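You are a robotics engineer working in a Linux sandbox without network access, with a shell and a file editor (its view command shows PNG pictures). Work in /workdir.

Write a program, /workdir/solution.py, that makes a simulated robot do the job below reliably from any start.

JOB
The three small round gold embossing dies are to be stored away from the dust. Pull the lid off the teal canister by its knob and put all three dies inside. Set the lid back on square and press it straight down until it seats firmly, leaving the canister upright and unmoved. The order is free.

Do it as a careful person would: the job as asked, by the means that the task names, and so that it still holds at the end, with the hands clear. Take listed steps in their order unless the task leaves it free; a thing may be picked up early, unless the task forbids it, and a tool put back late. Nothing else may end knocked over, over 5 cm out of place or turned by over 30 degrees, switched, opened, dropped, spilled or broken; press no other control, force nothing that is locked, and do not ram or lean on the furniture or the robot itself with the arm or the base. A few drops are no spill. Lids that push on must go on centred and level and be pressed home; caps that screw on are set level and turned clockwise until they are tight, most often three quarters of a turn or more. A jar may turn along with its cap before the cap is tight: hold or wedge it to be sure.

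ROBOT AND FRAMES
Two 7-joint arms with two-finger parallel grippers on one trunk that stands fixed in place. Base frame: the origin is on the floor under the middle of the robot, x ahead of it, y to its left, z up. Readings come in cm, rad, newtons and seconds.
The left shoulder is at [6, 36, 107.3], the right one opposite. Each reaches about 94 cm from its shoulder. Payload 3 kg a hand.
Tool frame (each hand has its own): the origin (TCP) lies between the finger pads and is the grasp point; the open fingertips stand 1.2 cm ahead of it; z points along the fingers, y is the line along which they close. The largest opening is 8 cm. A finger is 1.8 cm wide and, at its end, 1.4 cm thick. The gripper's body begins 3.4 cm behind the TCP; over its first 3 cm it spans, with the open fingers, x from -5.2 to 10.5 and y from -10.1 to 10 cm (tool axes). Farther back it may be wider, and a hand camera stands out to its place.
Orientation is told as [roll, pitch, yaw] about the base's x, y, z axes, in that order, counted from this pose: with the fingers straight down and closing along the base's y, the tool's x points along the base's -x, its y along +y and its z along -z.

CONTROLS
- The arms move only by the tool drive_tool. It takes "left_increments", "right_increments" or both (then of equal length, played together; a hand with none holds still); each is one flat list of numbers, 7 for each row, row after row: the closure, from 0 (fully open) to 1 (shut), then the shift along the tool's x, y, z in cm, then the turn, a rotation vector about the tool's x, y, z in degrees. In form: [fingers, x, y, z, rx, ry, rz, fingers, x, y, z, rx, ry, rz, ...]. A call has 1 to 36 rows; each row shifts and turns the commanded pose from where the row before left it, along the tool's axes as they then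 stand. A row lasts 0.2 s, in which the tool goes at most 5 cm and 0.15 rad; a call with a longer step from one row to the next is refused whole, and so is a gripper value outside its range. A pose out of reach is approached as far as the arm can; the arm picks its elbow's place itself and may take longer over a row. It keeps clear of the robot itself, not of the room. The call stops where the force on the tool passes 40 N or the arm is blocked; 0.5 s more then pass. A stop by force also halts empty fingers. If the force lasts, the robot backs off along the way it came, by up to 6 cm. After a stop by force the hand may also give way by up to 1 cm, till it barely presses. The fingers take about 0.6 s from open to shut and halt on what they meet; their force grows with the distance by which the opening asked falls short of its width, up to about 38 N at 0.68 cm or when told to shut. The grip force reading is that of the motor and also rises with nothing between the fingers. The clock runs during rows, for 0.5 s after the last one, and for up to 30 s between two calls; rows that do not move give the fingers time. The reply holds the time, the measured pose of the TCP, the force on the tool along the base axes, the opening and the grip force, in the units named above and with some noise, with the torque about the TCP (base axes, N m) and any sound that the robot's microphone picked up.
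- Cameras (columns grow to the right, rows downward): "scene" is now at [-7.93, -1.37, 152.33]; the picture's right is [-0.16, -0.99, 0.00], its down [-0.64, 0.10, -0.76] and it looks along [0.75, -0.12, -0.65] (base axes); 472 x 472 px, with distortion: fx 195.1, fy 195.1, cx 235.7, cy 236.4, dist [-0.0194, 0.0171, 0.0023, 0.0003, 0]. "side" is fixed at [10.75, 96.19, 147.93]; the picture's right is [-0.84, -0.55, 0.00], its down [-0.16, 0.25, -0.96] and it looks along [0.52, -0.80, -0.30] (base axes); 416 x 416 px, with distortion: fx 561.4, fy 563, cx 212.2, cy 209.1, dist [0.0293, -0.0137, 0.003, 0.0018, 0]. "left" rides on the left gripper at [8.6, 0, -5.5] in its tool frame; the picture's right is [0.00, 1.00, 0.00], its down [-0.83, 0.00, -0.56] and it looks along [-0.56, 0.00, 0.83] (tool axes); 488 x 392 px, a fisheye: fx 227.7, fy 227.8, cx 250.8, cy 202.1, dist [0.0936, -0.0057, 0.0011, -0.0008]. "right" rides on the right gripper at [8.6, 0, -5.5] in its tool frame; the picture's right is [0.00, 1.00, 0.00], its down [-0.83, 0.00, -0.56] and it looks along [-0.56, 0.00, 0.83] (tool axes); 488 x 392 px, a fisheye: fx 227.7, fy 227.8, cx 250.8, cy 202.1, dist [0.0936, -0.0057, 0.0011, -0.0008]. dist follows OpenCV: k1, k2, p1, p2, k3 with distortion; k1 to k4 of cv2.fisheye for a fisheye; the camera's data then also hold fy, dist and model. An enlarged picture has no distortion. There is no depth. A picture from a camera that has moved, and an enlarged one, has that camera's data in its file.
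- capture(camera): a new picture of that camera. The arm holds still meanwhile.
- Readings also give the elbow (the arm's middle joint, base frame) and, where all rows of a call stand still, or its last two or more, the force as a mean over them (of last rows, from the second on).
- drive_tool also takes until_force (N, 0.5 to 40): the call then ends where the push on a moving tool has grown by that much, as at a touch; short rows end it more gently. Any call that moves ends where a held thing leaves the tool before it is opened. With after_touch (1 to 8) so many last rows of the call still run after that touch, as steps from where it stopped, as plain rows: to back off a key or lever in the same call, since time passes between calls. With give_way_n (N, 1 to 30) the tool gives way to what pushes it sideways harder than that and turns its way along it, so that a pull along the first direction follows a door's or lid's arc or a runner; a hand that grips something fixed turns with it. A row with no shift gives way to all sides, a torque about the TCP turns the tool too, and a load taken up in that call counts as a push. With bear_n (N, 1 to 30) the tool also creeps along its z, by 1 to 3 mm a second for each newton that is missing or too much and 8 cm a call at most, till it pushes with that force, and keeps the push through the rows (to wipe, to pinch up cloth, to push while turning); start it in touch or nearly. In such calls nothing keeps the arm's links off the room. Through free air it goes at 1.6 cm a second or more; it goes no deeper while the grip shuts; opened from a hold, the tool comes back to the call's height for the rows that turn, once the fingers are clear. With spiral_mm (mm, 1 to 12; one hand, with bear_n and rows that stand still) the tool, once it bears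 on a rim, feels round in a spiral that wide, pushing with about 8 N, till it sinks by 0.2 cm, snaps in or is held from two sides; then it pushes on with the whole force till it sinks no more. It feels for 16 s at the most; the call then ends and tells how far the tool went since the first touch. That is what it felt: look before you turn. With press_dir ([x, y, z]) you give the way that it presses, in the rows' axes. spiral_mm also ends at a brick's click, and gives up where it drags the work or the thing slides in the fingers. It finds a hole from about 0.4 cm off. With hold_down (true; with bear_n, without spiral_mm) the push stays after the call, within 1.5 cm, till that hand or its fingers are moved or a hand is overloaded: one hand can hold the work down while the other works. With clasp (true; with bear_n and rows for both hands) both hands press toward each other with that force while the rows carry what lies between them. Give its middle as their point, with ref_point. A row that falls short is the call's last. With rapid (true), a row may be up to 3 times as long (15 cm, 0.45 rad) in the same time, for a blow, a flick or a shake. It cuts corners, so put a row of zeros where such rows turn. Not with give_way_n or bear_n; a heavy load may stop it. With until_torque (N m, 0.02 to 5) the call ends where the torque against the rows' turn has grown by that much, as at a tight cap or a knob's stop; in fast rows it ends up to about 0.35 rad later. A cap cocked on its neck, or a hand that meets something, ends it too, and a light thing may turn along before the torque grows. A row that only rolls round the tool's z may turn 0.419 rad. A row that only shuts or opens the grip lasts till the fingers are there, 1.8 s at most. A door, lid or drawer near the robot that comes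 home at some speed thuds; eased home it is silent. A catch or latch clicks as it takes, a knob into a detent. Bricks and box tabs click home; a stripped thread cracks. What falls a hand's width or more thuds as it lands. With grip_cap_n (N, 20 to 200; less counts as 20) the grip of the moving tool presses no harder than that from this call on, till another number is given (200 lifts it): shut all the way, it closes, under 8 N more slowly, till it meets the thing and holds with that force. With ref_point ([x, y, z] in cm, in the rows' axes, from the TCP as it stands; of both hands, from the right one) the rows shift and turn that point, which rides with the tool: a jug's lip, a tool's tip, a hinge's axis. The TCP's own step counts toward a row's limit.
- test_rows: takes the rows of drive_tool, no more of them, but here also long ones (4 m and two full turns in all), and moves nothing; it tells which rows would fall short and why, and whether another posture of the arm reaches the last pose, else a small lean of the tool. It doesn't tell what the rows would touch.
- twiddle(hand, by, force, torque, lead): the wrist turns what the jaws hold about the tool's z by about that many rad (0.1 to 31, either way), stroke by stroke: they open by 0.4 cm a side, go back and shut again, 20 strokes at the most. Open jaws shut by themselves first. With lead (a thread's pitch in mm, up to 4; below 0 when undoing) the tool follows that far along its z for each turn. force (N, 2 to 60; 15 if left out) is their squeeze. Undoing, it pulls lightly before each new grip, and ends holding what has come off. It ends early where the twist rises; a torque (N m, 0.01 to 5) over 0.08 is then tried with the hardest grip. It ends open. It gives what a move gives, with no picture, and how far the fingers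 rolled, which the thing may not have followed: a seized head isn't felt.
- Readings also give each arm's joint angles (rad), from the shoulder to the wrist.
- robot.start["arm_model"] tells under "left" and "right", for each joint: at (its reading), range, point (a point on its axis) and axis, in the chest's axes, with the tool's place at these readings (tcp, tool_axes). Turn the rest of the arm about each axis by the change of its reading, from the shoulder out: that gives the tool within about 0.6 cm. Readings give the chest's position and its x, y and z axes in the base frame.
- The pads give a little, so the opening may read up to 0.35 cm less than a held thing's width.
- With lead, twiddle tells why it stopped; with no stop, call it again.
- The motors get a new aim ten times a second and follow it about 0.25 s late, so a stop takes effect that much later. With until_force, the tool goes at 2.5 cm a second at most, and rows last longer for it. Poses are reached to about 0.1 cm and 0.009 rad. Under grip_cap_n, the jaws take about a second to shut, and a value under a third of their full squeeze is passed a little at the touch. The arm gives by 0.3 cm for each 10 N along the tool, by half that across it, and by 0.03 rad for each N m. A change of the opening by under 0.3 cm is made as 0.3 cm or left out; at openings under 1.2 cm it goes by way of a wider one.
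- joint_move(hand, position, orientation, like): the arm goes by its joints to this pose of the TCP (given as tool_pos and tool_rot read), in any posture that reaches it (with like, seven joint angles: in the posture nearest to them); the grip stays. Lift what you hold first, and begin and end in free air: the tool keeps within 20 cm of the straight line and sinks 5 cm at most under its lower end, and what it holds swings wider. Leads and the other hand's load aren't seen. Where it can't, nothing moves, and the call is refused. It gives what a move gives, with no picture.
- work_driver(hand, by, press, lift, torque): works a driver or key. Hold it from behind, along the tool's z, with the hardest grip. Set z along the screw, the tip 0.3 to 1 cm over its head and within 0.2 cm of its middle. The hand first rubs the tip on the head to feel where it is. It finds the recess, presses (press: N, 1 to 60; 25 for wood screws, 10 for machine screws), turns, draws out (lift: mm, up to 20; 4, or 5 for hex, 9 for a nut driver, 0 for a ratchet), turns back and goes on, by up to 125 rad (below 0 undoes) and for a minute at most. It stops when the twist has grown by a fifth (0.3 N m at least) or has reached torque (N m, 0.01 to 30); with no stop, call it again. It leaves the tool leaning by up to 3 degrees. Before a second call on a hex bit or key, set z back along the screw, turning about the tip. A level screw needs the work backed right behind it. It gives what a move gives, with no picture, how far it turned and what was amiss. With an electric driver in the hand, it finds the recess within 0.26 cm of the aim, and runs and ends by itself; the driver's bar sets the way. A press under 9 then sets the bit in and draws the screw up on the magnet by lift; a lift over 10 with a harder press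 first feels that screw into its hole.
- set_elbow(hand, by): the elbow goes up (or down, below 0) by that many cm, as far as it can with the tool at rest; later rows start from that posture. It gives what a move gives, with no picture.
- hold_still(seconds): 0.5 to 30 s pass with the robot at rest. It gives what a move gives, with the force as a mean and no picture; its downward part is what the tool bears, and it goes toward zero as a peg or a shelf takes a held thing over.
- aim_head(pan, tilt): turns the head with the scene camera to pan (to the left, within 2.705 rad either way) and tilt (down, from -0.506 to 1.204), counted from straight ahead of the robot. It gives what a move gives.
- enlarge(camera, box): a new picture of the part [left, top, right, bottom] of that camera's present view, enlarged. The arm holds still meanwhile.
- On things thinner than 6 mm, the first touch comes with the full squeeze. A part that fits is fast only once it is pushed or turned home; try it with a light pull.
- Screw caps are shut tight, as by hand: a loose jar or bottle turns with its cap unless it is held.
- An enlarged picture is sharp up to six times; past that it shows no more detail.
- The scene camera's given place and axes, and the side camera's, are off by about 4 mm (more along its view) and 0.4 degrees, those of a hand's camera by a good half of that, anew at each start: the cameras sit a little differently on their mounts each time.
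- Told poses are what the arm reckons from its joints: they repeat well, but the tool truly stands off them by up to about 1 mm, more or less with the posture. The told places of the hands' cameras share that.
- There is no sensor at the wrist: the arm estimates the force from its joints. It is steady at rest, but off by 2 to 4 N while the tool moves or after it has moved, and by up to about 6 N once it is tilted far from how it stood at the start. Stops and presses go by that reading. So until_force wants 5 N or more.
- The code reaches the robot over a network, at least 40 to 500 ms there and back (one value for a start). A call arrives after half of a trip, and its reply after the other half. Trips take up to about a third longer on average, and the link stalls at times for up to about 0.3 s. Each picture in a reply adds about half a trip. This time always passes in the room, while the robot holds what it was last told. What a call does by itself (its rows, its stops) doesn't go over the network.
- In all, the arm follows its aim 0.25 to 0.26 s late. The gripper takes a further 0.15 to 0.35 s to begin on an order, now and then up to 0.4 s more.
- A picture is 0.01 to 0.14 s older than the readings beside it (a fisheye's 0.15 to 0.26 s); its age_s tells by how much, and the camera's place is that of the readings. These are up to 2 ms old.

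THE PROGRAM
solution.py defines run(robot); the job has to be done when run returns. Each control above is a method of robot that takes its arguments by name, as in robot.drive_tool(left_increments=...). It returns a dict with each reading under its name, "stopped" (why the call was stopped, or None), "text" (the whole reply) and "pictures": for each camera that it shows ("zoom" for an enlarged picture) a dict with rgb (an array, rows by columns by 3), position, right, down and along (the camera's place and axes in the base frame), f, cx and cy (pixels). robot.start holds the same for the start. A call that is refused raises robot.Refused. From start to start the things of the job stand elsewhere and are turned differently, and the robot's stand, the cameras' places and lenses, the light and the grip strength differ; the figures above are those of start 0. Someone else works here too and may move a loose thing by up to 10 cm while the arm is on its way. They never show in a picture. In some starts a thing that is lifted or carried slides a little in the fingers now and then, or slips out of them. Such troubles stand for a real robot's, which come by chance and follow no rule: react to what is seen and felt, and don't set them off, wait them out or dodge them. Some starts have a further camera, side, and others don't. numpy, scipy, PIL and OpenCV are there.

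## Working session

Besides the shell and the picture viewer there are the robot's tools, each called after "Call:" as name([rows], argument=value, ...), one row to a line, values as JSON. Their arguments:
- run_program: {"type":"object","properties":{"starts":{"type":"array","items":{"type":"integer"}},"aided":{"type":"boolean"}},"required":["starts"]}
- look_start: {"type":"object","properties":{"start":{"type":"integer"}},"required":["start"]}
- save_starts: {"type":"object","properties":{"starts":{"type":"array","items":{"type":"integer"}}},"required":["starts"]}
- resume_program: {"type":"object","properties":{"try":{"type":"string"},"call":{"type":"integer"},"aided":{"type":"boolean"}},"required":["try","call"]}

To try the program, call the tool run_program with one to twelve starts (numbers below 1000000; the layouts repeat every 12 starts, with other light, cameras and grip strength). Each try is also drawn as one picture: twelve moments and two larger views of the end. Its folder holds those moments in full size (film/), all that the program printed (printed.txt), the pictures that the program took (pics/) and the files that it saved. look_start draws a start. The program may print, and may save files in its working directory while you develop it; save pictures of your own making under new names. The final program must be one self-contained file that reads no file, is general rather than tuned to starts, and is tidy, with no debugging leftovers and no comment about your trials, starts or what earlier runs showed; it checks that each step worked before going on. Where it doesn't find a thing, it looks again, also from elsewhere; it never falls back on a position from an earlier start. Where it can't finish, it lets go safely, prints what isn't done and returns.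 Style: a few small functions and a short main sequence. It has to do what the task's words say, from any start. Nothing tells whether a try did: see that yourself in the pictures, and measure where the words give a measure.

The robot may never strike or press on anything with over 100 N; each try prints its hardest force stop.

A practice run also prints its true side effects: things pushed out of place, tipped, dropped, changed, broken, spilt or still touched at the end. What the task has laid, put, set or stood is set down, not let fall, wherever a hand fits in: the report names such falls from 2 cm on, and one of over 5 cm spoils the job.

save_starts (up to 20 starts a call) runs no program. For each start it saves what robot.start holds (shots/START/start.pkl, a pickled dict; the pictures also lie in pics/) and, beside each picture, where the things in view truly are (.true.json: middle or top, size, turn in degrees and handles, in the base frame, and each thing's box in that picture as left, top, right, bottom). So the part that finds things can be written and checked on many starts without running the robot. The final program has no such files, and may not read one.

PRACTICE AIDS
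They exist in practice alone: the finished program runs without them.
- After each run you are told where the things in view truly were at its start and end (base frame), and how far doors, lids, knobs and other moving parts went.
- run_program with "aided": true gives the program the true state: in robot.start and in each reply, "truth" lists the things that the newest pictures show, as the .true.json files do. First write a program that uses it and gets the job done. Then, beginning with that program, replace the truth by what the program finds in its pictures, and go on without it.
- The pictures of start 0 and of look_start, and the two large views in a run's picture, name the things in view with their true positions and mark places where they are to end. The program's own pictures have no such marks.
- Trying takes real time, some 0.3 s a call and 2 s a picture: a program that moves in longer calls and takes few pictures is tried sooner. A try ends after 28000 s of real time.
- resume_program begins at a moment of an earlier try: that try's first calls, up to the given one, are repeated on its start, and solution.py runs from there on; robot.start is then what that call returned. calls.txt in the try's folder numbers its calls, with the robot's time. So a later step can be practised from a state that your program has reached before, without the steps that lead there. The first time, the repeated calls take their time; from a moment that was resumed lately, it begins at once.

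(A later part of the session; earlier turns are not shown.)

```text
truly, parts that move: hot embosser lever turns from 0 (shut) to 90 (open) degrees: -0 at the start, -0 to -0 on the way, -0 at the end; hot embosser switch turns from 0 (shut) to 48 (open) degrees: -0 at the start, -0 to -0 on the way, -0 at the end; hot embosser ram slides from -2 (shut) to 41 (open) mm: -0 at the start, -0 to -0 on the way, -0 at the end; top grey drawer cabinet drawer slides from 0 (shut) to 315 (open) mm: 0 at the start, 0 to 0 on the way, 0 at the end
 -7.0, 0.3] F=[-3.6, 0.6, -1.6] T=[0.0, -0.28, 0.09] w=4.4 g=0.1 q4=1.539 stop=None
[] t=12.3 right p=[71.11, -11.83, 106.79] r=[0.1, -7.0, -0.3] F=[-1.1, 1.7, -1.3] T=[-0.22, -0.12, 0.19] w=4.4 g=0.0 q4=1.569 stop=None
[jaws] t=14.3 right p=[71.09, -11.82, 106.81] r=[0.1, -7.0, -0.3] F=[-1.4, 1.8, -1.4] T=[-0.19, -0.12, 0.19] w=2.02 g=19.9 q4=1.569 stop=None
[pull] t=15.6 right p=[71.09, -11.83, 106.91] r=[0.1, -7.0, -0.3] F=[-2.4, 2.6, -2.4] T=[-0.33, -0.14, 0.13] w=2.02 g=20.0 q4=1.567 stop=None
     ['heard: pop']
[pull] t=16.9 right p=[71.09, -11.86, 107.1] r=[0.1, -7.0, -0.3] F=[-2.4, 1.8, -2.5] T=[-0.2, 0.0, 0.06] w=2.02 g=20.0 q4=1.566 stop=None
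[pull] t=18.1 right p=[71.09, -11.84, 107.25] r=[0.1, -7.0, -0.3] F=[-0.4, -0.1, -3.6] T=[-0.03, 0.18, 0.05] w=2.02 g=20.1 q4=1.562 stop=None
[lift] t=19.8 right p=[70.43, -11.88, 112.0] r=[0.1, -7.0, -0.3] F=[0.7, 1.9, -3.4] T=[-0.15, -0.12, 0.1] w=2.02 g=19.6 q4=1.503 stop=None
     T canister [72.2, -11.7, 97.3] -90.0 7 [90.0, 104.6] 
     T lid [70.6, -11.8, 109.9] -90.0 7 [107.1, 112.8] [[70.4, -11.8, 111.7]]
[down] t=21.9 right p=[71.01, -11.88, 107.51] r=[0.1, -7.0, -0.3] F=[-2.1, 0.7, -1.7] T=[-0.02, -0.15, 0.19] w=2.02 g=19.5 q4=1.562 stop=None
[push] t=23.2 right p=[71.02, -11.88, 107.33] r=[0.2, -7.0, -0.3] F=[-1.5, 1.2, -1.9] T=[-0.11, -0.15, 0.28] w=2.02 g=20.4 q4=1.566 stop=None
[push] t=24.4 right p=[71.01, -11.88, 107.2] r=[0.1, -7.0, -0.3] F=[-1.6, 1.5, -2.9] T=[-0.15, -0.21, 0.09] w=2.02 g=20.0 q4=1.567 stop=None
[push] t=25.7 right p=[71.08, -11.87, 107.06] r=[0.1, -7.0, -0.3] F=[-1.1, 0.6, -3.2] T=[0.09, 0.0, 0.14] w=2.02 g=20.0 q4=1.567 stop=None
[push] t=27.0 right p=[71.08, -11.86, 106.91] r=[0.1, -7.0, -0.3] F=[-0.9, -1.2, 0.6] T=[0.35, -0.04, 0.11] w=2.02 g=20.0 q4=1.569 stop=None
[push] t=28.2 right p=[71.07, -11.85, 106.89] r=[0.1, -7.0, -0.3] F=[-1.0, -1.2, 2.8] T=[0.33, -0.04, 0.12] w=2.02 g=19.5 q4=1.569 stop=None
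[push] t=29.5 right p=[71.12, -11.84, 106.78] r=[0.1, -7.0, -0.3] F=[-2.0, 0.4, 3.5] T=[-0.07, -0.12, 0.1] w=2.02 g=20.1 q4=1.567 stop=None
     ['heard: snap']
[jaws] t=31.6 right p=[71.12, -11.85, 106.79] r=[0.1, -7.0, -0.3] F=[-1.8, 0.5, -1.0] T=[-0.03, -0.13, 0.12] w=4.42 g=0.1 q4=1.569 stop=None
[] t=33.2 right p=[66.73, -11.8, 117.25] r=[0.1, -7.1, 0.2] F=[-2.8, 1.7, -1.5] T=[-0.08, -0.27, 0.08] w=4.42 g=0.1 q4=1.548 stop=None
     T canister [72.2, -11.8, 97.3] -90.0 7 [90.0, 104.6] 
     T lid [71.3, -11.8, 104.8] -90.0 7 [101.9, 107.6] [[71.1, -11.8, 106.5]]

start 27: the program ran to its end; ended at 43 s after 29 calls; force stops 0; side effects: none; picture: runs/004_start27/film.png
truly, at the start (base frame, cm): canister middle [77.2, 3.2, 97.3], turned -90.0 degrees; embossing die middle [73.1, 17.7, 91.3], turned -161.0 degrees; embossing die middle [62.3, -15.5, 91.3], turned 126.0 degrees; embossing die middle [61.9, 10.3, 91.3], turned 178.0 degrees; blank tag middle [63.0, -28.8, 90.4], turned -91.0 degrees; tag punch lever middle [89.8, -45.2, 112.2], turned to -0.0 degrees (shut 0.0, open 70.0); blank tag middle [63.0, -22.0, 90.4], turned -92.0 degrees; blank tag middle [63.0, -28.8, 90.1], turned -92.0 degrees; blank tag middle [63.0, -22.0, 90.1], turned -87.0 degrees; blank tag middle [63.0, -35.6, 90.4], turned -89.0 degrees; blank tag middle [63.0, -35.6, 90.1], turned -93.0 degrees; lid middle [76.3, 3.2, 104.8], turned -90.0 degrees; blank tag middle [63.0, -42.4, 90.4], turned -91.0 degrees
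truly, at the end (base frame, cm): canister middle [77.2, 3.3, 97.3], turned -90.0 degrees; embossing die middle [73.1, 17.7, 91.3], turned -161.0 degrees; embossing die middle [62.3, -15.5, 91.3], turned 126.0 degrees; embossing die middle [61.9, 10.3, 91.3], turned 178.0 degrees; lid middle [76.3, 3.3, 104.8], turned -90.0 degrees; hot embosser lever middle [93.4, 2.8, 119.3], turned to -0.0 degrees (shut 0.0, open 90.0); hot embosser ram middle [93.0, 8.0, 102.6], slid to -0.0 (shut -0.2, open 4.1); hot embosser switch middle [87.7, -13.0, 93.2], turned to -0.0 degrees (shut 0.0, open 48.0); blank tag middle [63.0, -22.0, 90.4], turned -92.0 degrees; blank tag middle [63.0, -22.0, 90.1], turned -87.0 degrees; blank tag middle [63.0, -28.8, 90.4], turned -91.0 degrees; blank tag middle [63.0, -28.8, 90.1], turned -92.0 degrees; gift card board middle [71.0, 38.0, 91.0], turned -95.0 degrees; gift card board middle [71.0, 37.7, 90.4], turned -87.0 degrees; gift card board middle [71.0, 38.0, 90.7], turned -90.0 degrees; gift card board middle [71.0, 37.8, 90.1], turned -86.0 degrees
truly, parts that move: tag punch lever turns from 0 (shut) to 70 (open) degrees: -0 at the start, -0 to -0 on the way, -0 at the end; hot embosser lever turns from 0 (shut) to 90 (open) degrees: -0 at the start, -0 to -0 on the way, -0 at the end; hot embosser ram slides from -2 (shut) to 41 (open) mm: -0 at the start, -0 to -0 on the way, -0 at the end; hot embosser switch turns from 0 (shut) to 48 (open) degrees: -0 at the start, -0 to -0 on the way, -0 at the end; top grey drawer cabinet drawer slides from 0 (shut) to 315 (open) mm: 0 at the start, 0 to 0 on the way, 0 at the end
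9 right p=[75.77, 3.25, 109.56] r=[0.2, -15.0, -0.2] F=[1.6, -0.1, 0.0] T=[0.14, -0.03, -0.05] w=4.4 g=0.0 q4=0.946 stop=None
[] t=17.0 right p=[76.17, 3.13, 106.7] r=[0.1, -15.0, 0.2] F=[0.7, -1.8, 1.7] T=[0.33, -0.23, 0.06] w=4.4 g=0.1 q4=1.0 stop=None
[jaws] t=19.2 right p=[76.15, 3.22, 106.77] r=[-0.3, -15.0, 0.3] F=[0.8, -1.6, 1.1] T=[0.11, -0.31, 0.05] w=1.93 g=34.9 q4=0.991 stop=None
[pull] t=20.7 right p=[76.14, 3.22, 106.88] r=[-0.2, -15.0, 0.3] F=[1.9, -1.4, -0.5] T=[0.12, 0.19, -0.17] w=1.93 g=35.3 q4=0.99 stop=None
     ['heard: pop']
[pull] t=22.2 right p=[76.09, 3.22, 107.03] r=[-0.2, -15.0, 0.3] F=[0.7, -1.9, -1.6] T=[0.18, -0.08, -0.06] w=1.93 g=35.0 q4=0.991 stop=None
[pull] t=23.8 right p=[76.09, 3.22, 107.19] r=[-0.2, -15.0, 0.3] F=[0.6, -1.6, -2.3] T=[-0.12, -0.13, -0.13] w=1.93 g=34.5 q4=0.984 stop=None
[lift] t=25.7 right p=[75.52, 3.19, 111.89] r=[-0.2, -15.0, 0.3] F=[1.5, -0.1, -1.1] T=[0.02, 0.02, 0.02] w=1.93 g=35.1 q4=0.88 stop=None
     T canister [77.2, 3.3, 97.3] -90.0 7 [90.0, 104.6] 
     T lid [75.6, 3.2, 110.0] -90.0 7 [107.1, 112.8] [[75.4, 3.1, 111.7]]
[down] t=28.8 right p=[76.1, 3.18, 107.45] r=[-0.2, -15.0, 0.3] F=[-1.0, 0.3, 1.1] T=[-0.23, -0.3, -0.18] w=1.93 g=35.2 q4=0.979 stop=None
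[push] t=30.4 right p=[76.1, 3.18, 107.3] r=[-0.2, -15.0, 0.3] F=[-0.7, 0.4, 1.1] T=[-0.22, -0.39, 0.04] w=1.93 g=35.1 q4=0.984 stop=None
[push] t=31.9 right p=[76.09, 3.18, 107.16] r=[-0.2, -15.0, 0.3] F=[-0.2, 0.3, 0.8] T=[-0.34, -0.15, 0.03] w=1.93 g=35.5 q4=0.988 stop=None
[push] t=33.5 right p=[76.07, 3.18, 107.03] r=[-0.2, -15.0, 0.3] F=[0.2, 0.0, 1.1] T=[-0.08, -0.37, 0.08] w=1.93 g=35.0 q4=0.991 stop=None
[push] t=35.0 right p=[76.1, 3.21, 106.89] r=[-0.2, -15.0, 0.3] F=[0.0, 0.0, 1.0] T=[-0.12, -0.28, 0.09] w=1.93 g=34.8 q4=0.993 stop=None
[push] t=36.5 right p=[76.09, 3.21, 106.87] r=[-0.2, -15.0, 0.3] F=[-0.2, 0.3, 3.3] T=[-0.11, -0.26, 0.12] w=1.93 g=35.2 q4=0.995 stop=None
[push] t=38.0 right p=[76.11, 3.18, 106.76] r=[-0.1, -15.0, 0.3] F=[0.4, 1.1, 4.5] T=[-0.11, -0.15, 0.11] w=1.93 g=34.7 q4=1.0 stop=None
     ['heard: snap']
[jaws] t=40.6 right p=[76.11, 3.19, 106.76] r=[-0.1, -15.0, 0.3] F=[0.5, 0.5, 0.8] T=[-0.13, -0.29, 0.1] w=4.42 g=0.0 q4=0.998 stop=None
[] t=42.3 right p=[71.81, 3.15, 117.22] r=[0.0, -15.1, -0.2] F=[1.1, -0.7, -0.7] T=[0.04, -0.03, 0.03] w=4.42 g=0.1 q4=1.005 stop=None
     T canister [77.2, 3.3, 97.3] -90.0 7 [90.0, 104.6] 
     T lid [76.3, 3.3, 104.8] -90.0 7 [101.9, 107.6] [[76.1, 3.3, 106.5]]

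start 28: the program ran to its end; ended at 36 s after 30 calls; force stops 0; side effects: none; picture: runs/004_start28/film.png
truly, at the start (base frame, cm): canister middle [77.2, -11.8, 97.3], turned -90.0 degrees; embossing die middle [73.9, 8.8, 91.3], turned 2.0 degrees; embossing die middle [60.6, -20.7, 91.3], turned 23.0 degrees; embossing die middle [64.9, -7.5, 91.3], turned 84.0 degrees
truly, at the end (base frame, cm): canister middle [77.2, -11.8, 97.3], turned -90.0 degrees; embossing die middle [73.9, 8.8, 91.3], turned 2.0 degrees; embossing die middle [60.6, -20.7, 91.3], turned 23.0 degrees; embossing die middle [64.9, -7.5, 91.3], turned 84.0 degrees; lid middle [76.3, -11.8, 104.8], turned -90.0 degrees; hot embosser lever middle [93.4, -12.2, 119.3], turned to -0.0 degrees (shut 0.0, open 90.0); hot embosser ram middle [93.0, -7.0, 102.6], slid to -0.0 (shut -0.2, open 4.1); hot embosser switch middle [87.7, -28.0, 93.2], turned to -0.0 degrees (shut 0.0, open 48.0); blank tag middle [63.0, -37.0, 90.4], turned -92.0 degrees; blank tag middle [63.0, -37.0, 90.1], turned -87.0 degrees; blank tag middle [63.0, -43.8, 90.4], turned -91.0 degrees; blank tag middle [63.0, -43.8, 90.1], turned -92.0 degrees; gift card board middle [71.0, 23.0, 91.0], turned -95.0 degrees; gift card board middle [71.0, 22.7, 90.4], turned -87.0 degrees; gift card board middle [71.0, 22.9, 90.7], turned -90.0 degrees; gift card board middle [71.0, 22.8, 90.1], turned -86.0 degrees
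truly, parts that move: hot embosser lever turns from 0 (shut) to 90 (open) degrees: -0 at the start, -0 to -0 on the way, -0 at the end; hot embosser ram slides from -2 (shut) to 41 (open) mm: -0 at the start, -0 to -0 on the way, -0 at the end; hot embosser switch turns from 0 (shut) to 48 (open) degrees: -0 at the start, -0 to -0 on the way, -0 at the end; top grey drawer cabinet drawer slides from 0 (shut) to 315 (open) mm: 0 at the start, 0 to 0 on the way, 0 at the end
.1, -14.9, -0.1] F=[-0.7, 0.0, 1.0] T=[0.02, 0.15, 0.08] w=4.41 g=0.1 q4=1.477 stop=None
[jaws] t=15.1 right p=[76.01, -11.79, 106.84] r=[0.0, -15.0, -0.1] F=[-0.8, 0.4, 0.9] T=[0.0, 0.12, 0.1] w=1.91 g=43.1 q4=1.477 stop=None
[pull] t=16.4 right p=[76.0, -11.81, 106.96] r=[0.0, -14.9, -0.1] F=[1.3, 0.7, 3.8] T=[-0.11, 0.17, -0.04] w=1.91 g=42.9 q4=1.475 stop=None
     ['heard: pop']
[pull] t=17.6 right p=[76.0, -11.79, 107.09] r=[0.1, -14.9, -0.1] F=[1.0, 1.5, 3.2] T=[-0.14, 0.21, 0.02] w=1.91 g=43.2 q4=1.473 stop=None
[pull] t=18.9 right p=[76.01, -11.82, 107.19] r=[0.1, -15.0, -0.1] F=[0.4, 0.8, 1.6] T=[-0.15, 0.14, -0.2] w=1.91 g=42.9 q4=1.471 stop=None
[lift] t=20.6 right p=[75.4, -11.8, 111.91] r=[0.1, -14.9, -0.1] F=[-0.8, -2.4, 0.8] T=[0.38, 0.06, 0.03] w=1.91 g=42.7 q4=1.414 stop=None
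     T canister [77.2, -11.8, 97.3] -90.0 7 [90.0, 104.6] 
     T lid [75.7, -11.8, 109.9] -90.0 7 [107.0, 112.7] [[75.5, -11.8, 111.6]]
[down] t=22.9 right p=[75.94, -11.83, 107.56] r=[0.1, -15.0, -0.1] F=[1.8, -0.5, 1.0] T=[0.1, 0.37, -0.03] w=1.91 g=43.2 q4=1.471 stop=None
[push] t=24.2 right p=[75.96, -11.82, 107.34] r=[0.1, -14.9, -0.1] F=[0.6, 1.8, -0.2] T=[-0.3, 0.14, -0.09] w=1.91 g=43.0 q4=1.473 stop=None
[push] t=25.5 right p=[75.95, -11.83, 107.18] r=[0.1, -14.9, -0.1] F=[-0.1, 2.1, 0.6] T=[-0.17, 0.12, 0.05] w=1.91 g=43.0 q4=1.475 stop=None
[push] t=26.8 right p=[75.96, -11.81, 107.02] r=[0.1, -14.9, -0.1] F=[0.4, 2.1, -0.3] T=[-0.23, 0.09, 0.04] w=1.91 g=43.1 q4=1.477 stop=None
[push] t=28.1 right p=[75.98, -11.8, 106.95] r=[0.0, -14.9, -0.1] F=[-0.8, 2.8, 1.7] T=[-0.09, 0.05, -0.09] w=1.91 g=43.4 q4=1.478 stop=None
[push] t=29.4 right p=[75.97, -11.79, 106.94] r=[0.0, -15.0, -0.1] F=[-1.1, 2.8, 4.4] T=[-0.11, 0.08, -0.1] w=1.91 g=43.1 q4=1.478 stop=None
[push] t=30.6 right p=[76.02, -11.78, 106.94] r=[0.1, -15.1, -0.1] F=[-2.0, 1.7, 4.8] T=[0.02, 0.0, -0.08] w=1.91 g=43.4 q4=1.477 stop=None
[push] t=31.9 right p=[76.02, -11.78, 106.83] r=[0.0, -15.0, -0.1] F=[-1.0, 0.5, 6.9] T=[0.01, 0.3, -0.06] w=1.91 g=43.0 q4=1.477 stop=None
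     ['heard: snap']
[jaws] t=34.3 right p=[76.02, -11.79, 106.83] r=[0.0, -15.0, -0.1] F=[-0.5, 0.6, 1.6] T=[0.06, 0.22, -0.05] w=4.41 g=0.1 q4=1.478 stop=None
[] t=35.9 right p=[71.83, -11.83, 117.03] r=[0.0, -15.0, -0.1] F=[-0.1, 0.7, 2.3] T=[0.06, 0.29, -0.1] w=4.41 g=0.2 q4=1.478 stop=None
     T canister [77.2, -11.8, 97.3] -90.0 7 [90.0, 104.6] 
     T lid [76.3, -11.8, 104.8] -90.0 7 [101.9, 107.6] [[76.1, -11.8, 106.5]]

start 29: the program ran to its end; ended at 34 s after 29 calls; force stops 0; side effects: none; picture: runs/004_start29/film.png
truly, at the start (base frame, cm): canister middle [77.2, -11.8, 97.3], turned -90.0 degrees; embossing die middle [71.0, 11.7, 91.3], turned 4.0 degrees; embossing die middle [61.9, -13.5, 91.3], turned 112.0 degrees; embossing die middle [61.3, 3.4, 91.3], turned 175.0 degrees; lid middle [76.3, -11.8, 104.8], turned -90.0 degrees; blank tag middle [63.0, -37.0, 90.4], turned -92.0 degrees; blank tag middle [63.0, -37.0, 90.1], turned -87.0 degrees; blank tag middle [63.0, -43.8, 90.4], turned -91.0 degrees; blank tag middle [63.0, -43.8, 90.1], turned -92.0 degrees; gift card board middle [71.0, 23.0, 91.0], turned -95.0 degrees; gift card board middle [71.0, 23.0, 90.7], turned -90.0 degrees; gift card board middle [71.0, 22.7, 90.4], turned -87.0 degrees; gift card board middle [71.0, 22.8, 90.1], turned -86.0 degrees; blank tag middle [63.0, -50.6, 90.4], turned -89.0 degrees; blank tag middle [63.0, -50.6, 90.1], turned -93.0 degrees; hot embosser lever middle [93.4, -12.2, 119.3], turned to -0.0 degrees (shut 0.0, open 90.0)
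truly, at the end (base frame, cm): canister middle [77.2, -11.8, 97.3], turned -90.0 degrees; embossing die middle [71.0, 11.7, 91.3], turned 4.0 degrees; embossing die middle [61.9, -13.5, 91.3], turned 112.0 degrees; embossing die middle [61.3, 3.4, 91.3], turned 175.0 degrees; lid middle [76.3, -11.8, 104.8], turned -90.0 degrees; hot embosser lever middle [93.4, -12.2, 119.3], turned to -0.0 degrees (shut 0.0, open 90.0); hot embosser ram middle [93.0, -7.0, 102.6], slid to -0.0 (shut -0.2, open 4.1); hot embosser switch middle [87.7, -28.0, 93.2], turned to -0.0 degrees (shut 0.0, open 48.0); blank tag middle [63.0, -37.0, 90.4], turned -92.0 degrees; blank tag middle [63.0, -37.0, 90.1], turned -87.0 degrees; blank tag middle [63.0, -43.8, 90.4], turned -91.0 degrees; blank tag middle [63.0, -43.8, 90.1], turned -92.0 degrees; gift card board middle [71.0, 23.0, 91.0], turned -95.0 degrees; gift card board middle [71.0, 22.7, 90.4], turned -87.0 degrees; gift card board middle [71.0, 23.0, 90.7], turned -90.0 degrees; gift card board middle [71.0, 22.8, 90.1], turned -86.0 degrees
truly, parts that move: hot embosser lever turns from 0 (shut) to 90 (open) degrees: -0 at the start, -0 to -0 on the way, -0 at the end; hot embosser ram slides from -2 (shut) to 41 (open) mm: -0 at the start, -0 to -0 on the way, -0 at the end; hot embosser switch turns from 0 (shut) to 48 (open) degrees: -0 at the start, -0 to -0 on the way, -0 at the end; top grey drawer cabinet drawer slides from 0 (shut) to 315 (open) mm: 0 at the start, 0 to 0 on the way, 0 at the end
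11.64, 109.5] r=[0.2, -15.2, 0.1] F=[1.0, 0.6, -0.8] T=[-0.1, 0.11, 0.05] w=4.39 g=0.0 q4=1.445 stop=None
[] t=12.6 right p=[76.05, -11.94, 106.76] r=[0.2, -15.2, 0.1] F=[1.9, 0.5, -3.0] T=[0.02, 0.22, -0.03] w=4.39 g=0.0 q4=1.485 stop=None
[jaws] t=14.5 right p=[76.04, -11.94, 106.73] r=[0.1, -14.8, 0.1] F=[1.1, 0.8, -3.3] T=[0.04, 0.09, 0.0] w=1.92 g=40.4 q4=1.478 stop=None
     ['heard: pop']
[pull] t=15.8 right p=[76.02, -11.92, 106.87] r=[0.1, -14.7, 0.1] F=[2.0, 1.7, -3.2] T=[-0.09, 0.26, 0.01] w=1.92 g=40.0 q4=1.475 stop=None
[pull] t=17.1 right p=[76.01, -11.9, 107.07] r=[0.1, -14.8, 0.1] F=[2.0, 2.8, -3.3] T=[-0.16, 0.28, 0.03] w=1.92 g=40.1 q4=1.473 stop=None
[pull] t=18.4 right p=[76.04, -11.91, 107.13] r=[0.1, -14.8, 0.1] F=[1.3, 2.4, -2.8] T=[-0.13, 0.19, -0.01] w=1.92 g=40.2 q4=1.471 stop=None
[lift] t=20.1 right p=[75.45, -11.92, 111.88] r=[0.1, -14.7, 0.1] F=[1.1, 0.9, -0.5] T=[-0.17, 0.17, -0.15] w=1.92 g=40.3 q4=1.412 stop=None
     T canister [77.2, -11.8, 97.3] -90.0 7 [90.0, 104.6] 
     T lid [75.6, -11.9, 109.9] -90.0 7 [107.0, 112.8] [[75.4, -11.9, 111.7]]
[down] t=22.3 right p=[75.96, -11.87, 107.44] r=[0.1, -14.8, 0.1] F=[2.0, 1.8, -0.5] T=[-0.22, 0.18, 0.0] w=1.92 g=40.5 q4=1.47 stop=None
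[push] t=23.6 right p=[75.95, -11.88, 107.32] r=[0.1, -14.8, 0.1] F=[1.8, 1.7, -1.2] T=[-0.21, 0.16, 0.0] w=1.92 g=40.1 q4=1.471 stop=None
[push] t=24.8 right p=[76.02, -11.89, 107.14] r=[0.1, -14.8, 0.1] F=[1.4, 1.6, -1.1] T=[-0.16, 0.11, 0.07] w=1.92 g=39.7 q4=1.47 stop=None
[push] t=26.1 right p=[76.05, -11.88, 106.99] r=[0.1, -14.8, 0.1] F=[0.8, 3.5, -0.9] T=[-0.3, 0.09, 0.0] w=1.92 g=39.6 q4=1.471 stop=None
[push] t=27.4 right p=[76.05, -11.84, 106.9] r=[0.1, -14.8, 0.1] F=[0.8, 4.6, 0.3] T=[-0.49, 0.09, -0.03] w=1.92 g=40.5 q4=1.473 stop=None
[push] t=28.7 right p=[76.03, -11.85, 106.85] r=[0.0, -14.7, 0.1] F=[0.8, 4.6, 1.9] T=[-0.5, 0.11, -0.02] w=1.92 g=39.7 q4=1.475 stop=None
[push] t=30.0 right p=[76.07, -11.82, 106.74] r=[0.0, -14.8, 0.1] F=[-0.3, 3.4, 4.0] T=[-0.38, 0.11, 0.06] w=1.92 g=39.6 q4=1.473 stop=None
     ['heard: snap']
[jaws] t=32.3 right p=[76.06, -11.84, 106.75] r=[0.0, -14.8, 0.1] F=[0.8, 3.1, -0.1] T=[-0.37, 0.06, 0.09] w=4.42 g=0.2 q4=1.475 stop=None
[] t=34.0 right p=[71.74, -11.8, 117.22] r=[0.1, -15.1, -0.3] F=[1.7, 1.2, -2.7] T=[-0.19, 0.07, 0.07] w=4.42 g=0.0 q4=1.48 stop=None
     T canister [77.2, -11.8, 97.3] -90.0 7 [90.0, 104.6] 
     T lid [76.3, -11.8, 104.8] -90.0 7 [101.9, 107.6] [[76.1, -11.8, 106.5]]

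start 30: the program ran to its end; ended at 40 s after 33 calls; force stops 0; side effects: canister/cap on the floor; picture: runs/004_start30/film.png
truly, at the start (base frame, cm): canister middle [82.2, -1.8, 97.3], turned -90.0 degrees; embossing die middle [75.2, 22.5, 91.3], turned -170.0 degrees; embossing die middle [64.9, -8.9, 91.3], turned -135.0 degrees; embossing die middle [73.2, 13.2, 91.3], turned -1.0 degrees; blank tag middle [68.0, -27.0, 90.4], turned -92.0 degrees; lid middle [81.3, -1.8, 104.8], turned -90.0 degrees; gift card board middle [76.0, 33.0, 91.0], turned -95.0 degrees; blank tag middle [68.0, -27.0, 90.1], turned -87.0 degrees; gift card board middle [76.0, 32.9, 90.7], turned -90.0 degrees; gift card board middle [76.0, 32.7, 90.4], turned -87.0 degrees; gift card board middle [76.0, 32.8, 90.1], turned -86.0 degrees; blank tag middle [68.0, -33.8, 90.4], turned -91.0 degrees; blank tag middle [68.0, -33.8, 90.1], turned -92.0 degrees; blank tag middle [68.0, -40.6, 90.4], turned -89.0 degrees; blank tag middle [68.0, -40.6, 90.1], turned -93.0 degrees; hot embosser lever middle [98.4, -2.2, 119.3], turned to -0.0 degrees (shut 0.0, open 90.0)
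truly, at the end (base frame, cm): canister middle [82.2, -1.8, 97.3], turned -90.0 degrees; embossing die middle [75.2, 22.5, 91.3], turned -170.0 degrees; embossing die middle [64.9, -8.9, 91.3], turned -135.0 degrees; embossing die middle [73.2, 13.2, 91.3], turned -1.0 degrees; hot embosser lever middle [98.4, -2.2, 119.3], turned to -0.0 degrees (shut 0.0, open 90.0); hot embosser ram middle [98.0, 3.0, 102.6], slid to -0.0 (shut -0.2, open 4.1); hot embosser switch middle [92.7, -18.0, 93.2], turned to -0.0 degrees (shut 0.0, open 48.0); blank tag middle [68.0, -27.0, 90.4], turned -92.0 degrees; blank tag middle [68.0, -27.0, 90.1], turned -87.0 degrees; blank tag middle [68.0, -33.8, 90.4], turned -91.0 degrees; blank tag middle [68.0, -33.8, 90.1], turned -92.0 degrees; gift card board middle [76.0, 33.0, 91.0], turned -95.0 degrees; gift card board middle [76.0, 32.7, 90.4], turned -87.0 degrees; gift card board middle [76.0, 32.9, 90.7], turned -90.0 degrees; gift card board middle [76.0, 32.8, 90.1], turned -86.0 degrees
truly, parts that move: hot embosser lever turns from 0 (shut) to 90 (open) degrees: -0 at the start, -0 to -0 on the way, -0 at the end; hot embosser ram slides from -2 (shut) to 41 (open) mm: -0 at the start, -0 to -0 on the way, -0 at the end; hot embosser switch turns from 0 (shut) to 48 (open) degrees: -0 at the start, -0 to -0 on the way, -0 at the end; top grey drawer cabinet drawer slides from 0 (shut) to 315 (open) mm: 0 at the start, 0 to 0 on the way, 0 at the end
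0.7, 0.9, 0.5] T=[-0.28, 0.1, 0.0] w=1.92 g=31.5 q4=1.016 stop=None
[pull] t=19.1 right p=[81.11, -1.82, 107.24] r=[-0.1, -21.9, -0.3] F=[0.8, 0.5, -0.4] T=[-0.26, 0.11, 0.01] w=1.92 g=31.8 q4=1.012 stop=None
[lift] t=20.9 right p=[80.45, -1.81, 111.98] r=[-0.1, -21.9, -0.3] F=[0.4, -0.1, -0.3] T=[-0.23, 0.05, -0.01] w=0.0 g=23.4 q4=0.935 stop=stopped in row 5 (right hand): the held thing left the tool; the commanded pose is now the measured one
     ['stopped in row 5 (right hand): the held thing left the tool; the commanded pose is now the measured one']
     T canister [82.2, -1.8, 97.3] -90.0 7 [89.9, 104.6] 
[down] t=23.2 right p=[81.01, -1.83, 107.47] r=[-0.1, -21.9, -0.3] F=[1.3, 0.1, 1.6] T=[-0.17, 0.24, 0.2] w=0.0 g=23.3 q4=1.016 stop=None
     ['heard: thud']
[push] t=24.4 right p=[80.98, -1.8, 107.37] r=[-0.1, -21.9, -0.3] F=[-0.1, -0.4, 3.1] T=[-0.06, 0.18, 0.25] w=0.0 g=23.0 q4=1.019 stop=None
[push] t=25.7 right p=[80.98, -1.8, 107.28] r=[-0.1, -21.9, -0.3] F=[0.6, -0.7, 3.0] T=[-0.01, 0.15, 0.25] w=0.0 g=23.5 q4=1.021 stop=None
[push] t=27.0 right p=[81.1, -1.8, 107.05] r=[-0.1, -21.9, -0.3] F=[-0.3, 0.2, 2.3] T=[-0.29, 0.09, 0.23] w=0.0 g=22.6 q4=1.016 stop=None
[push] t=28.2 right p=[81.08, -1.77, 106.96] r=[-0.1, -21.9, -0.3] F=[-0.2, 0.2, 2.1] T=[-0.27, 0.15, 0.21] w=0.0 g=23.1 q4=1.019 stop=None
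[push] t=29.5 right p=[81.06, -1.76, 106.83] r=[-0.1, -21.9, -0.3] F=[-0.3, 0.2, 2.3] T=[-0.27, 0.11, 0.26] w=0.0 g=23.1 q4=1.023 stop=None
[push] t=30.7 right p=[81.07, -1.78, 106.61] r=[-0.1, -21.9, -0.3] F=[0.4, 0.4, 2.5] T=[-0.28, 0.23, 0.35] w=0.0 g=23.4 q4=1.028 stop=None
[push] t=32.0 right p=[81.08, -1.86, 106.52] r=[-0.1, -21.9, -0.3] F=[1.3, 0.8, 2.7] T=[-0.27, 0.29, 0.24] w=0.0 g=23.1 q4=1.033 stop=None
[push] t=33.3 right p=[81.09, -1.85, 106.36] r=[-0.1, -21.9, -0.3] F=[0.9, 0.6, 2.5] T=[-0.27, 0.25, 0.31] w=0.0 g=23.2 q4=1.035 stop=None
[push] t=34.5 right p=[81.14, -1.84, 106.21] r=[-0.1, -21.9, -0.3] F=[1.7, 0.3, 1.5] T=[-0.26, 0.37, 0.26] w=0.0 g=23.5 q4=1.033 stop=None
[push] t=35.8 right p=[81.16, -1.82, 106.07] r=[-0.1, -21.9, -0.3] F=[1.6, 0.1, 1.5] T=[-0.19, 0.3, 0.24] w=0.0 g=23.4 q4=1.037 stop=None
[jaws] t=37.7 right p=[81.15, -1.81, 106.06] r=[-0.1, -21.9, -0.3] F=[1.6, 0.0, 1.5] T=[-0.18, 0.31, 0.23] w=4.38 g=0.1 q4=1.037 stop=None
[] t=39.6 right p=[76.66, -1.84, 117.5] r=[0.0, -22.1, 0.2] F=[0.9, 0.7, 1.8] T=[-0.14, 0.31, 0.13] w=4.38 g=0.1 q4=1.077 stop=None
     T canister [82.2, -1.8, 97.3] -90.0 7 [89.9, 104.6]

start 31: the program ran to its end; ended at 36 s after 30 calls; force stops 0; side effects: none; picture: runs/004_start31/film.png
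truly, at the start (base frame, cm): canister middle [72.2, 3.2, 97.3], turned -90.0 degrees; embossing die middle [67.8, 16.0, 91.3], turned -12.0 degrees; embossing die middle [61.5, -16.2, 91.3], turned -111.0 degrees; embossing die middle [57.9, 5.7, 91.3], turned 70.0 degrees; lid middle [71.3, 3.2, 104.8], turned -90.0 degrees; gift card board middle [66.0, 38.0, 91.0], turned -95.0 degrees
truly, at the end (base frame, cm): canister middle [72.2, 3.3, 97.3], turned -90.0 degrees; embossing die middle [67.8, 16.0, 91.3], turned -12.0 degrees; embossing die middle [61.5, -16.2, 91.3], turned -111.0 degrees; embossing die middle [57.9, 5.7, 91.3], turned 70.0 degrees; lid middle [71.3, 3.3, 104.8], turned -90.0 degrees; hot embosser lever middle [88.4, 2.8, 119.3], turned to -0.0 degrees (shut 0.0, open 90.0); hot embosser ram middle [88.0, 8.0, 102.6], slid to -0.0 (shut -0.2, open 4.1); hot embosser switch middle [82.7, -13.0, 93.2], turned to -0.0 degrees (shut 0.0, open 48.0); blank tag middle [58.0, -22.0, 90.4], turned -92.0 degrees; blank tag middle [58.0, -22.0, 90.1], turned -87.0 degrees; gift card board middle [66.0, 38.0, 91.0], turned -95.0 degrees; gift card board middle [66.0, 38.0, 90.7], turned -90.0 degrees; gift card board middle [66.0, 37.7, 90.4], turned -87.0 degrees; gift card board middle [66.0, 37.8, 90.1], turned -86.0 degrees; blank tag middle [58.0, -28.8, 90.4], turned -91.0 degrees; blank tag middle [58.0, -28.8, 90.1], turned -92.0 degrees
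truly, parts that move: tag punch lever turns from 0 (shut) to 70 (open) degrees: -0 at the start, -0 to -0 on the way, -0 at the end; hot embosser lever turns from 0 (shut) to 90 (open) degrees: -0 at the start, -0 to -0 on the way, -0 at the end; hot embosser ram slides from -2 (shut) to 41 (open) mm: -0 at the start, -0 to -0 on the way, -0 at the end; hot embosser switch turns from 0 (shut) to 48 (open) degrees: -0 at the start, -0 to -0 on the way, -0 at the end; top grey drawer cabinet drawer slides from 0 (shut) to 315 (open) mm: 0 at the start, 0 to 0 on the way, 0 at the end
right p=[71.07, 3.16, 106.65] r=[-0.4, -7.3, 0.1] F=[-0.5, 1.6, 0.9] T=[-0.2, -0.12, -0.12] w=4.4 g=0.0 q4=1.152 stop=None
[jaws] t=15.4 right p=[71.08, 3.15, 106.7] r=[-0.2, -7.2, 0.0] F=[-0.1, 1.9, 0.1] T=[-0.28, -0.21, -0.07] w=1.92 g=32.3 q4=1.15 stop=None
[pull] t=16.7 right p=[71.06, 3.13, 106.81] r=[-0.2, -7.1, 0.0] F=[-0.2, 1.5, 0.4] T=[-0.18, -0.05, -0.04] w=1.92 g=32.0 q4=1.145 stop=None
     ['heard: pop']
[pull] t=18.0 right p=[71.07, 3.15, 106.98] r=[-0.2, -7.1, 0.0] F=[0.2, 1.1, -0.2] T=[-0.18, -0.04, -0.08] w=1.92 g=32.2 q4=1.143 stop=None
[pull] t=19.3 right p=[71.09, 3.16, 107.11] r=[-0.2, -7.1, 0.0] F=[0.1, 0.3, -0.4] T=[-0.09, -0.01, -0.08] w=1.92 g=32.4 q4=1.14 stop=None
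[lift] t=21.0 right p=[70.4, 3.18, 111.88] r=[-0.2, -7.1, 0.1] F=[0.2, 0.8, -1.3] T=[-0.22, 0.03, 0.05] w=1.92 g=32.4 q4=1.049 stop=None
     T canister [72.2, 3.2, 97.3] -90.0 7 [90.0, 104.6] 
     T lid [70.6, 3.2, 109.9] -90.0 7 [107.1, 112.7] [[70.4, 3.2, 111.6]]
[down] t=23.2 right p=[71.02, 3.15, 107.39] r=[-0.2, -7.1, 0.0] F=[0.2, 1.7, -0.2] T=[-0.21, 0.11, 0.22] w=1.92 g=32.1 q4=1.138 stop=None
[push] t=24.5 right p=[71.01, 3.17, 107.28] r=[-0.2, -7.1, 0.0] F=[0.2, 1.3, 0.3] T=[-0.22, 0.1, 0.2] w=1.92 g=32.4 q4=1.14 stop=None
[push] t=25.8 right p=[71.01, 3.15, 107.09] r=[-0.2, -7.1, 0.1] F=[0.5, 1.3, -0.6] T=[-0.29, 0.04, 0.14] w=1.92 g=32.1 q4=1.143 stop=None
[push] t=27.1 right p=[71.03, 3.16, 106.97] r=[-0.2, -7.1, 0.0] F=[-0.3, 0.7, 0.0] T=[-0.26, 0.02, 0.05] w=1.92 g=32.3 q4=1.145 stop=None
[push] t=28.4 right p=[71.03, 3.15, 106.83] r=[-0.2, -7.1, 0.0] F=[-0.8, 0.4, -0.1] T=[-0.3, -0.02, 0.08] w=1.92 g=32.2 q4=1.148 stop=None
[push] t=29.7 right p=[71.08, 3.17, 106.82] r=[-0.2, -7.2, 0.0] F=[-1.8, 0.8, 2.6] T=[-0.41, -0.15, -0.05] w=1.92 g=32.4 q4=1.147 stop=None
[push] t=31.0 right p=[71.06, 3.19, 106.8] r=[-0.2, -7.2, 0.0] F=[-1.9, 0.8, 4.0] T=[-0.41, -0.15, -0.05] w=1.92 g=31.9 q4=1.148 stop=None
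[push] t=32.3 right p=[71.14, 3.21, 106.71] r=[-0.2, -7.2, 0.0] F=[-2.2, 0.8, 4.9] T=[-0.42, -0.08, -0.08] w=1.92 g=31.8 q4=1.145 stop=None
     ['heard: snap']
[jaws] t=34.4 right p=[71.14, 3.21, 106.71] r=[-0.2, -7.2, 0.0] F=[-0.5, 1.4, 0.2] T=[-0.37, -0.11, -0.06] w=4.43 g=0.2 q4=1.145 stop=None
[] t=35.9 right p=[66.74, 3.11, 116.98] r=[-0.1, -6.9, 0.0] F=[0.4, 1.2, -1.5] T=[-0.13, -0.09, -0.07] w=4.43 g=0.1 q4=1.124 stop=None
     T canister [72.2, 3.3, 97.3] -90.0 7 [90.0, 104.6] 
     T lid [71.3, 3.3, 104.8] -90.0 7 [101.9, 107.6] [[71.1, 3.3, 106.5]]

start 32: the program ran to its end; ended at 33 s after 29 calls; force stops 0; side effects: none; picture: runs/004_start32/film.png
truly, at the start (base frame, cm): canister middle [77.2, -16.8, 97.3], turned -90.0 degrees; embossing die middle [69.4, -3.8, 91.3], turned -173.0 degrees; embossing die middle [57.6, -23.7, 91.3], turned 94.0 degrees; embossing die middle [61.9, -11.3, 91.3], turned -63.0 degrees
truly, at the end (base frame, cm): canister middle [77.3, -16.6, 97.3], turned -90.0 degrees; embossing die middle [69.4, -3.8, 91.3], turned -173.0 degrees; embossing die middle [57.6, -23.7, 91.3], turned 94.0 degrees; embossing die middle [61.9, -11.3, 91.3], turned -63.0 degrees; lid middle [76.4, -16.6, 104.8], turned -90.0 degrees; hot embosser lever middle [93.4, -17.2, 119.3], turned to -0.0 degrees (shut 0.0, open 90.0); hot embosser ram middle [93.0, -12.0, 102.6], slid to -0.0 (shut -0.2, open 4.1); hot embosser switch middle [87.7, -33.0, 93.2], turned to -0.0 degrees (shut 0.0, open 48.0); blank tag middle [63.0, -42.0, 90.4], turned -92.0 degrees; blank tag middle [63.0, -42.0, 90.1], turned -87.0 degrees; blank tag middle [63.0, -48.8, 90.4], turned -91.0 degrees; blank tag middle [63.0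, -48.8, 90.1], turned -92.0 degrees; gift card board middle [71.0, 18.0, 91.0], turned -95.0 degrees; gift card board middle [71.0, 17.7, 90.4], turned -87.0 degrees; gift card board middle [71.0, 18.0, 90.7], turned -90.0 degrees; gift card board middle [71.0, 17.8, 90.1], turned -86.0 degrees
truly, parts that move: hot embosser lever turns from 0 (shut) to 90 (open) degrees: -0 at the start, -0 to -0 on the way, -0 at the end; hot embosser ram slides from -2 (shut) to 41 (open) mm: -0 at the start, -0 to -0 on the way, -0 at the end; hot embosser switch turns from 0 (shut) to 48 (open) degrees: -0 at the start, -0 to -0 on the way, -0 at the end; top grey drawer cabinet drawer slides from 0 (shut) to 315 (open) mm: 0 at the start, 0 to 0 on the way, 0 at the end
1] F=[0.2, 0.0, -0.9] T=[-0.09, 0.14, -0.04] w=4.4 g=0.1 q4=1.536 stop=None
[] t=12.7 right p=[76.06, -16.91, 106.73] r=[0.2, -15.0, -0.1] F=[-0.3, 0.4, 1.6] T=[-0.16, 0.18, 0.0] w=4.4 g=0.0 q4=1.564 stop=None
[jaws] t=14.5 right p=[76.06, -16.87, 106.72] r=[-0.2, -14.9, -0.1] F=[0.0, -0.1, 1.1] T=[-0.33, 0.23, -0.13] w=1.92 g=30.2 q4=1.562 stop=None
[pull] t=15.8 right p=[76.06, -16.83, 106.86] r=[-0.1, -14.9, 0.0] F=[0.3, 1.6, -1.7] T=[-0.05, 0.14, -0.14] w=1.92 g=30.1 q4=1.559 stop=None
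     ['heard: pop']
[pull] t=17.0 right p=[76.05, -16.83, 106.98] r=[-0.1, -14.9, 0.0] F=[0.1, 1.5, -1.5] T=[-0.06, 0.12, -0.16] w=1.92 g=29.6 q4=1.557 stop=None
[pull] t=18.2 right p=[76.06, -16.83, 107.19] r=[-0.1, -14.9, 0.0] F=[1.4, 1.9, -0.9] T=[-0.04, 0.31, -0.28] w=1.92 g=30.1 q4=1.555 stop=None
[lift] t=19.9 right p=[75.42, -16.81, 111.92] r=[-0.2, -14.9, 0.0] F=[0.6, 1.5, 0.9] T=[-0.15, 0.21, -0.17] w=1.92 g=29.8 q4=1.501 stop=None
     T canister [77.2, -16.7, 97.3] -90.0 7 [89.9, 104.6] 
     T lid [75.6, -16.8, 110.0] -90.0 7 [107.1, 112.9] [[75.4, -16.8, 111.7]]
[down] t=22.0 right p=[76.02, -16.87, 107.47] r=[-0.1, -14.9, 0.0] F=[-0.1, 1.2, -1.2] T=[-0.18, 0.17, -0.03] w=1.92 g=29.9 q4=1.553 stop=None
[push] t=23.2 right p=[76.0, -16.84, 107.29] r=[-0.1, -14.9, 0.0] F=[0.2, -0.3, -2.0] T=[0.05, 0.17, -0.11] w=1.92 g=30.0 q4=1.555 stop=None
[push] t=24.4 right p=[76.02, -16.84, 107.14] r=[-0.1, -14.9, 0.0] F=[-0.9, -0.1, -1.0] T=[0.15, 0.0, -0.13] w=1.92 g=30.1 q4=1.557 stop=None
[push] t=25.7 right p=[76.0, -16.83, 107.03] r=[-0.2, -14.9, 0.0] F=[-0.5, 0.6, -1.0] T=[0.02, -0.03, -0.09] w=1.92 g=29.8 q4=1.559 stop=None
[push] t=27.0 right p=[76.08, -16.84, 106.88] r=[-0.2, -14.9, 0.0] F=[0.1, -0.9, -1.2] T=[0.05, 0.15, -0.07] w=1.92 g=29.9 q4=1.557 stop=None
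[push] t=28.2 right p=[76.06, -16.85, 106.84] r=[-0.3, -14.9, 0.0] F=[0.2, -0.3, 0.9] T=[0.01, 0.18, -0.02] w=1.92 g=30.0 q4=1.559 stop=None
[push] t=29.5 right p=[76.12, -16.84, 106.72] r=[-0.2, -14.9, 0.0] F=[0.0, 1.7, 2.0] T=[-0.06, 0.24, -0.18] w=1.92 g=30.5 q4=1.557 stop=None
     ['heard: snap']
[jaws] t=31.3 right p=[76.1, -16.83, 106.55] r=[-0.2, -14.9, 0.0] F=[1.6, -0.9, 2.3] T=[0.16, 0.46, -0.05] w=4.44 g=0.0 q4=1.56 stop=None
[] t=32.8 right p=[71.66, -16.86, 117.37] r=[-0.2, -15.2, 0.1] F=[1.8, -1.1, 1.3] T=[0.08, 0.47, 0.09] w=4.44 g=0.1 q4=1.567 stop=None
     T canister [77.3, -16.6, 97.3] -90.0 7 [89.9, 104.6] 
     T lid [76.4, -16.6, 104.8] -90.0 7 [101.9, 107.6] [[76.2, -16.6, 106.5]]

start 33: the program ran to its end; ended at 39 s after 29 calls; force stops 0; side effects: none; picture: runs/004_start33/film.png
truly, at the start (base frame, cm): canister middle [82.2, -1.8, 97.3], turned -90.0 degrees; embossing die middle [77.4, 21.5, 91.3], turned -105.0 degrees; embossing die middle [70.9, -8.9, 91.3], turned -99.0 degrees; embossing die middle [65.7, 12.9, 91.3], turned -110.0 degrees; blank tag middle [68.0, -27.0, 90.4], turned -92.0 degrees; blank tag middle [68.0, -27.0, 90.1], turned -87.0 degrees; blank tag middle [68.0, -33.8, 90.4], turned -91.0 degrees; blank tag middle [68.0, -33.8, 90.1], turned -92.0 degrees
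truly, at the end (base frame, cm): canister middle [82.2, -1.8, 97.3], turned -90.0 degrees; embossing die middle [77.4, 21.5, 91.3], turned -105.0 degrees; embossing die middle [70.9, -8.9, 91.3], turned -99.0 degrees; embossing die middle [65.7, 12.9, 91.3], turned -110.0 degrees; lid middle [81.3, -1.8, 104.8], turned -90.0 degrees; hot embosser lever middle [98.4, -2.2, 119.3], turned to -0.0 degrees (shut 0.0, open 90.0); hot embosser ram middle [98.0, 3.0, 102.6], slid to -0.0 (shut -0.2, open 4.1); hot embosser switch middle [92.7, -18.0, 93.2], turned to -0.0 degrees (shut 0.0, open 48.0); blank tag middle [68.0, -27.0, 90.4], turned -92.0 degrees; blank tag middle [68.0, -27.0, 90.1], turned -87.0 degrees; blank tag middle [68.0, -33.8, 90.4], turned -91.0 degrees; blank tag middle [68.0, -33.8, 90.1], turned -92.0 degrees; gift card board middle [76.0, 33.0, 91.0], turned -95.0 degrees; gift card board middle [76.0, 32.7, 90.4], turned -87.0 degrees; gift card board middle [76.0, 32.9, 90.7], turned -90.0 degrees; gift card board middle [76.0, 32.8, 90.1], turned -86.0 degrees
truly, parts that move: hot embosser lever turns from 0 (shut) to 90 (open) degrees: -0 at the start, -0 to -0 on the way, -0 at the end; hot embosser ram slides from -2 (shut) to 41 (open) mm: -0 at the start, -0 to -0 on the way, -0 at the end; hot embosser switch turns from 0 (shut) to 48 (open) degrees: -0 at the start, -0 to -0 on the way, -0 at the end; top grey drawer cabinet drawer slides from 0 (shut) to 315 (open) mm: 0 at the start, 0 to 0 on the way, 0 at the end
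-0.3, -22.3, 0.1] F=[1.4, 0.7, -2.9] T=[-0.19, 0.04, -0.06] w=4.39 g=0.1 q4=1.0 stop=None
[] t=15.3 right p=[81.07, -1.78, 106.8] r=[0.3, -21.8, -0.2] F=[1.4, 0.1, -1.6] T=[-0.11, 0.14, 0.13] w=4.39 g=0.1 q4=1.026 stop=None
[jaws] t=18.0 right p=[81.07, -1.7, 106.74] r=[0.3, -21.8, -0.2] F=[1.7, 0.2, -1.7] T=[-0.09, 0.13, 0.03] w=1.92 g=40.7 q4=1.023 stop=None
     ['heard: pop']
[pull] t=19.4 right p=[81.07, -1.71, 106.91] r=[0.3, -21.8, -0.2] F=[1.4, 0.1, -2.5] T=[-0.27, 0.15, -0.02] w=1.92 g=41.3 q4=1.019 stop=None
[pull] t=20.7 right p=[81.09, -1.72, 107.01] r=[0.3, -21.8, -0.2] F=[1.2, 0.2, -2.5] T=[-0.27, 0.13, -0.04] w=1.92 g=40.7 q4=1.018 stop=None
[pull] t=22.1 right p=[81.04, -1.7, 107.21] r=[0.3, -21.8, -0.2] F=[1.5, 0.0, -2.1] T=[-0.09, 0.15, -0.05] w=1.92 g=40.4 q4=1.018 stop=None
[lift] t=23.8 right p=[80.42, -1.68, 111.94] r=[0.3, -21.8, -0.2] F=[1.5, -0.6, -2.4] T=[-0.09, 0.02, -0.05] w=1.92 g=41.4 q4=0.935 stop=None
     T canister [82.2, -1.8, 97.3] -90.0 7 [90.0, 104.6] 
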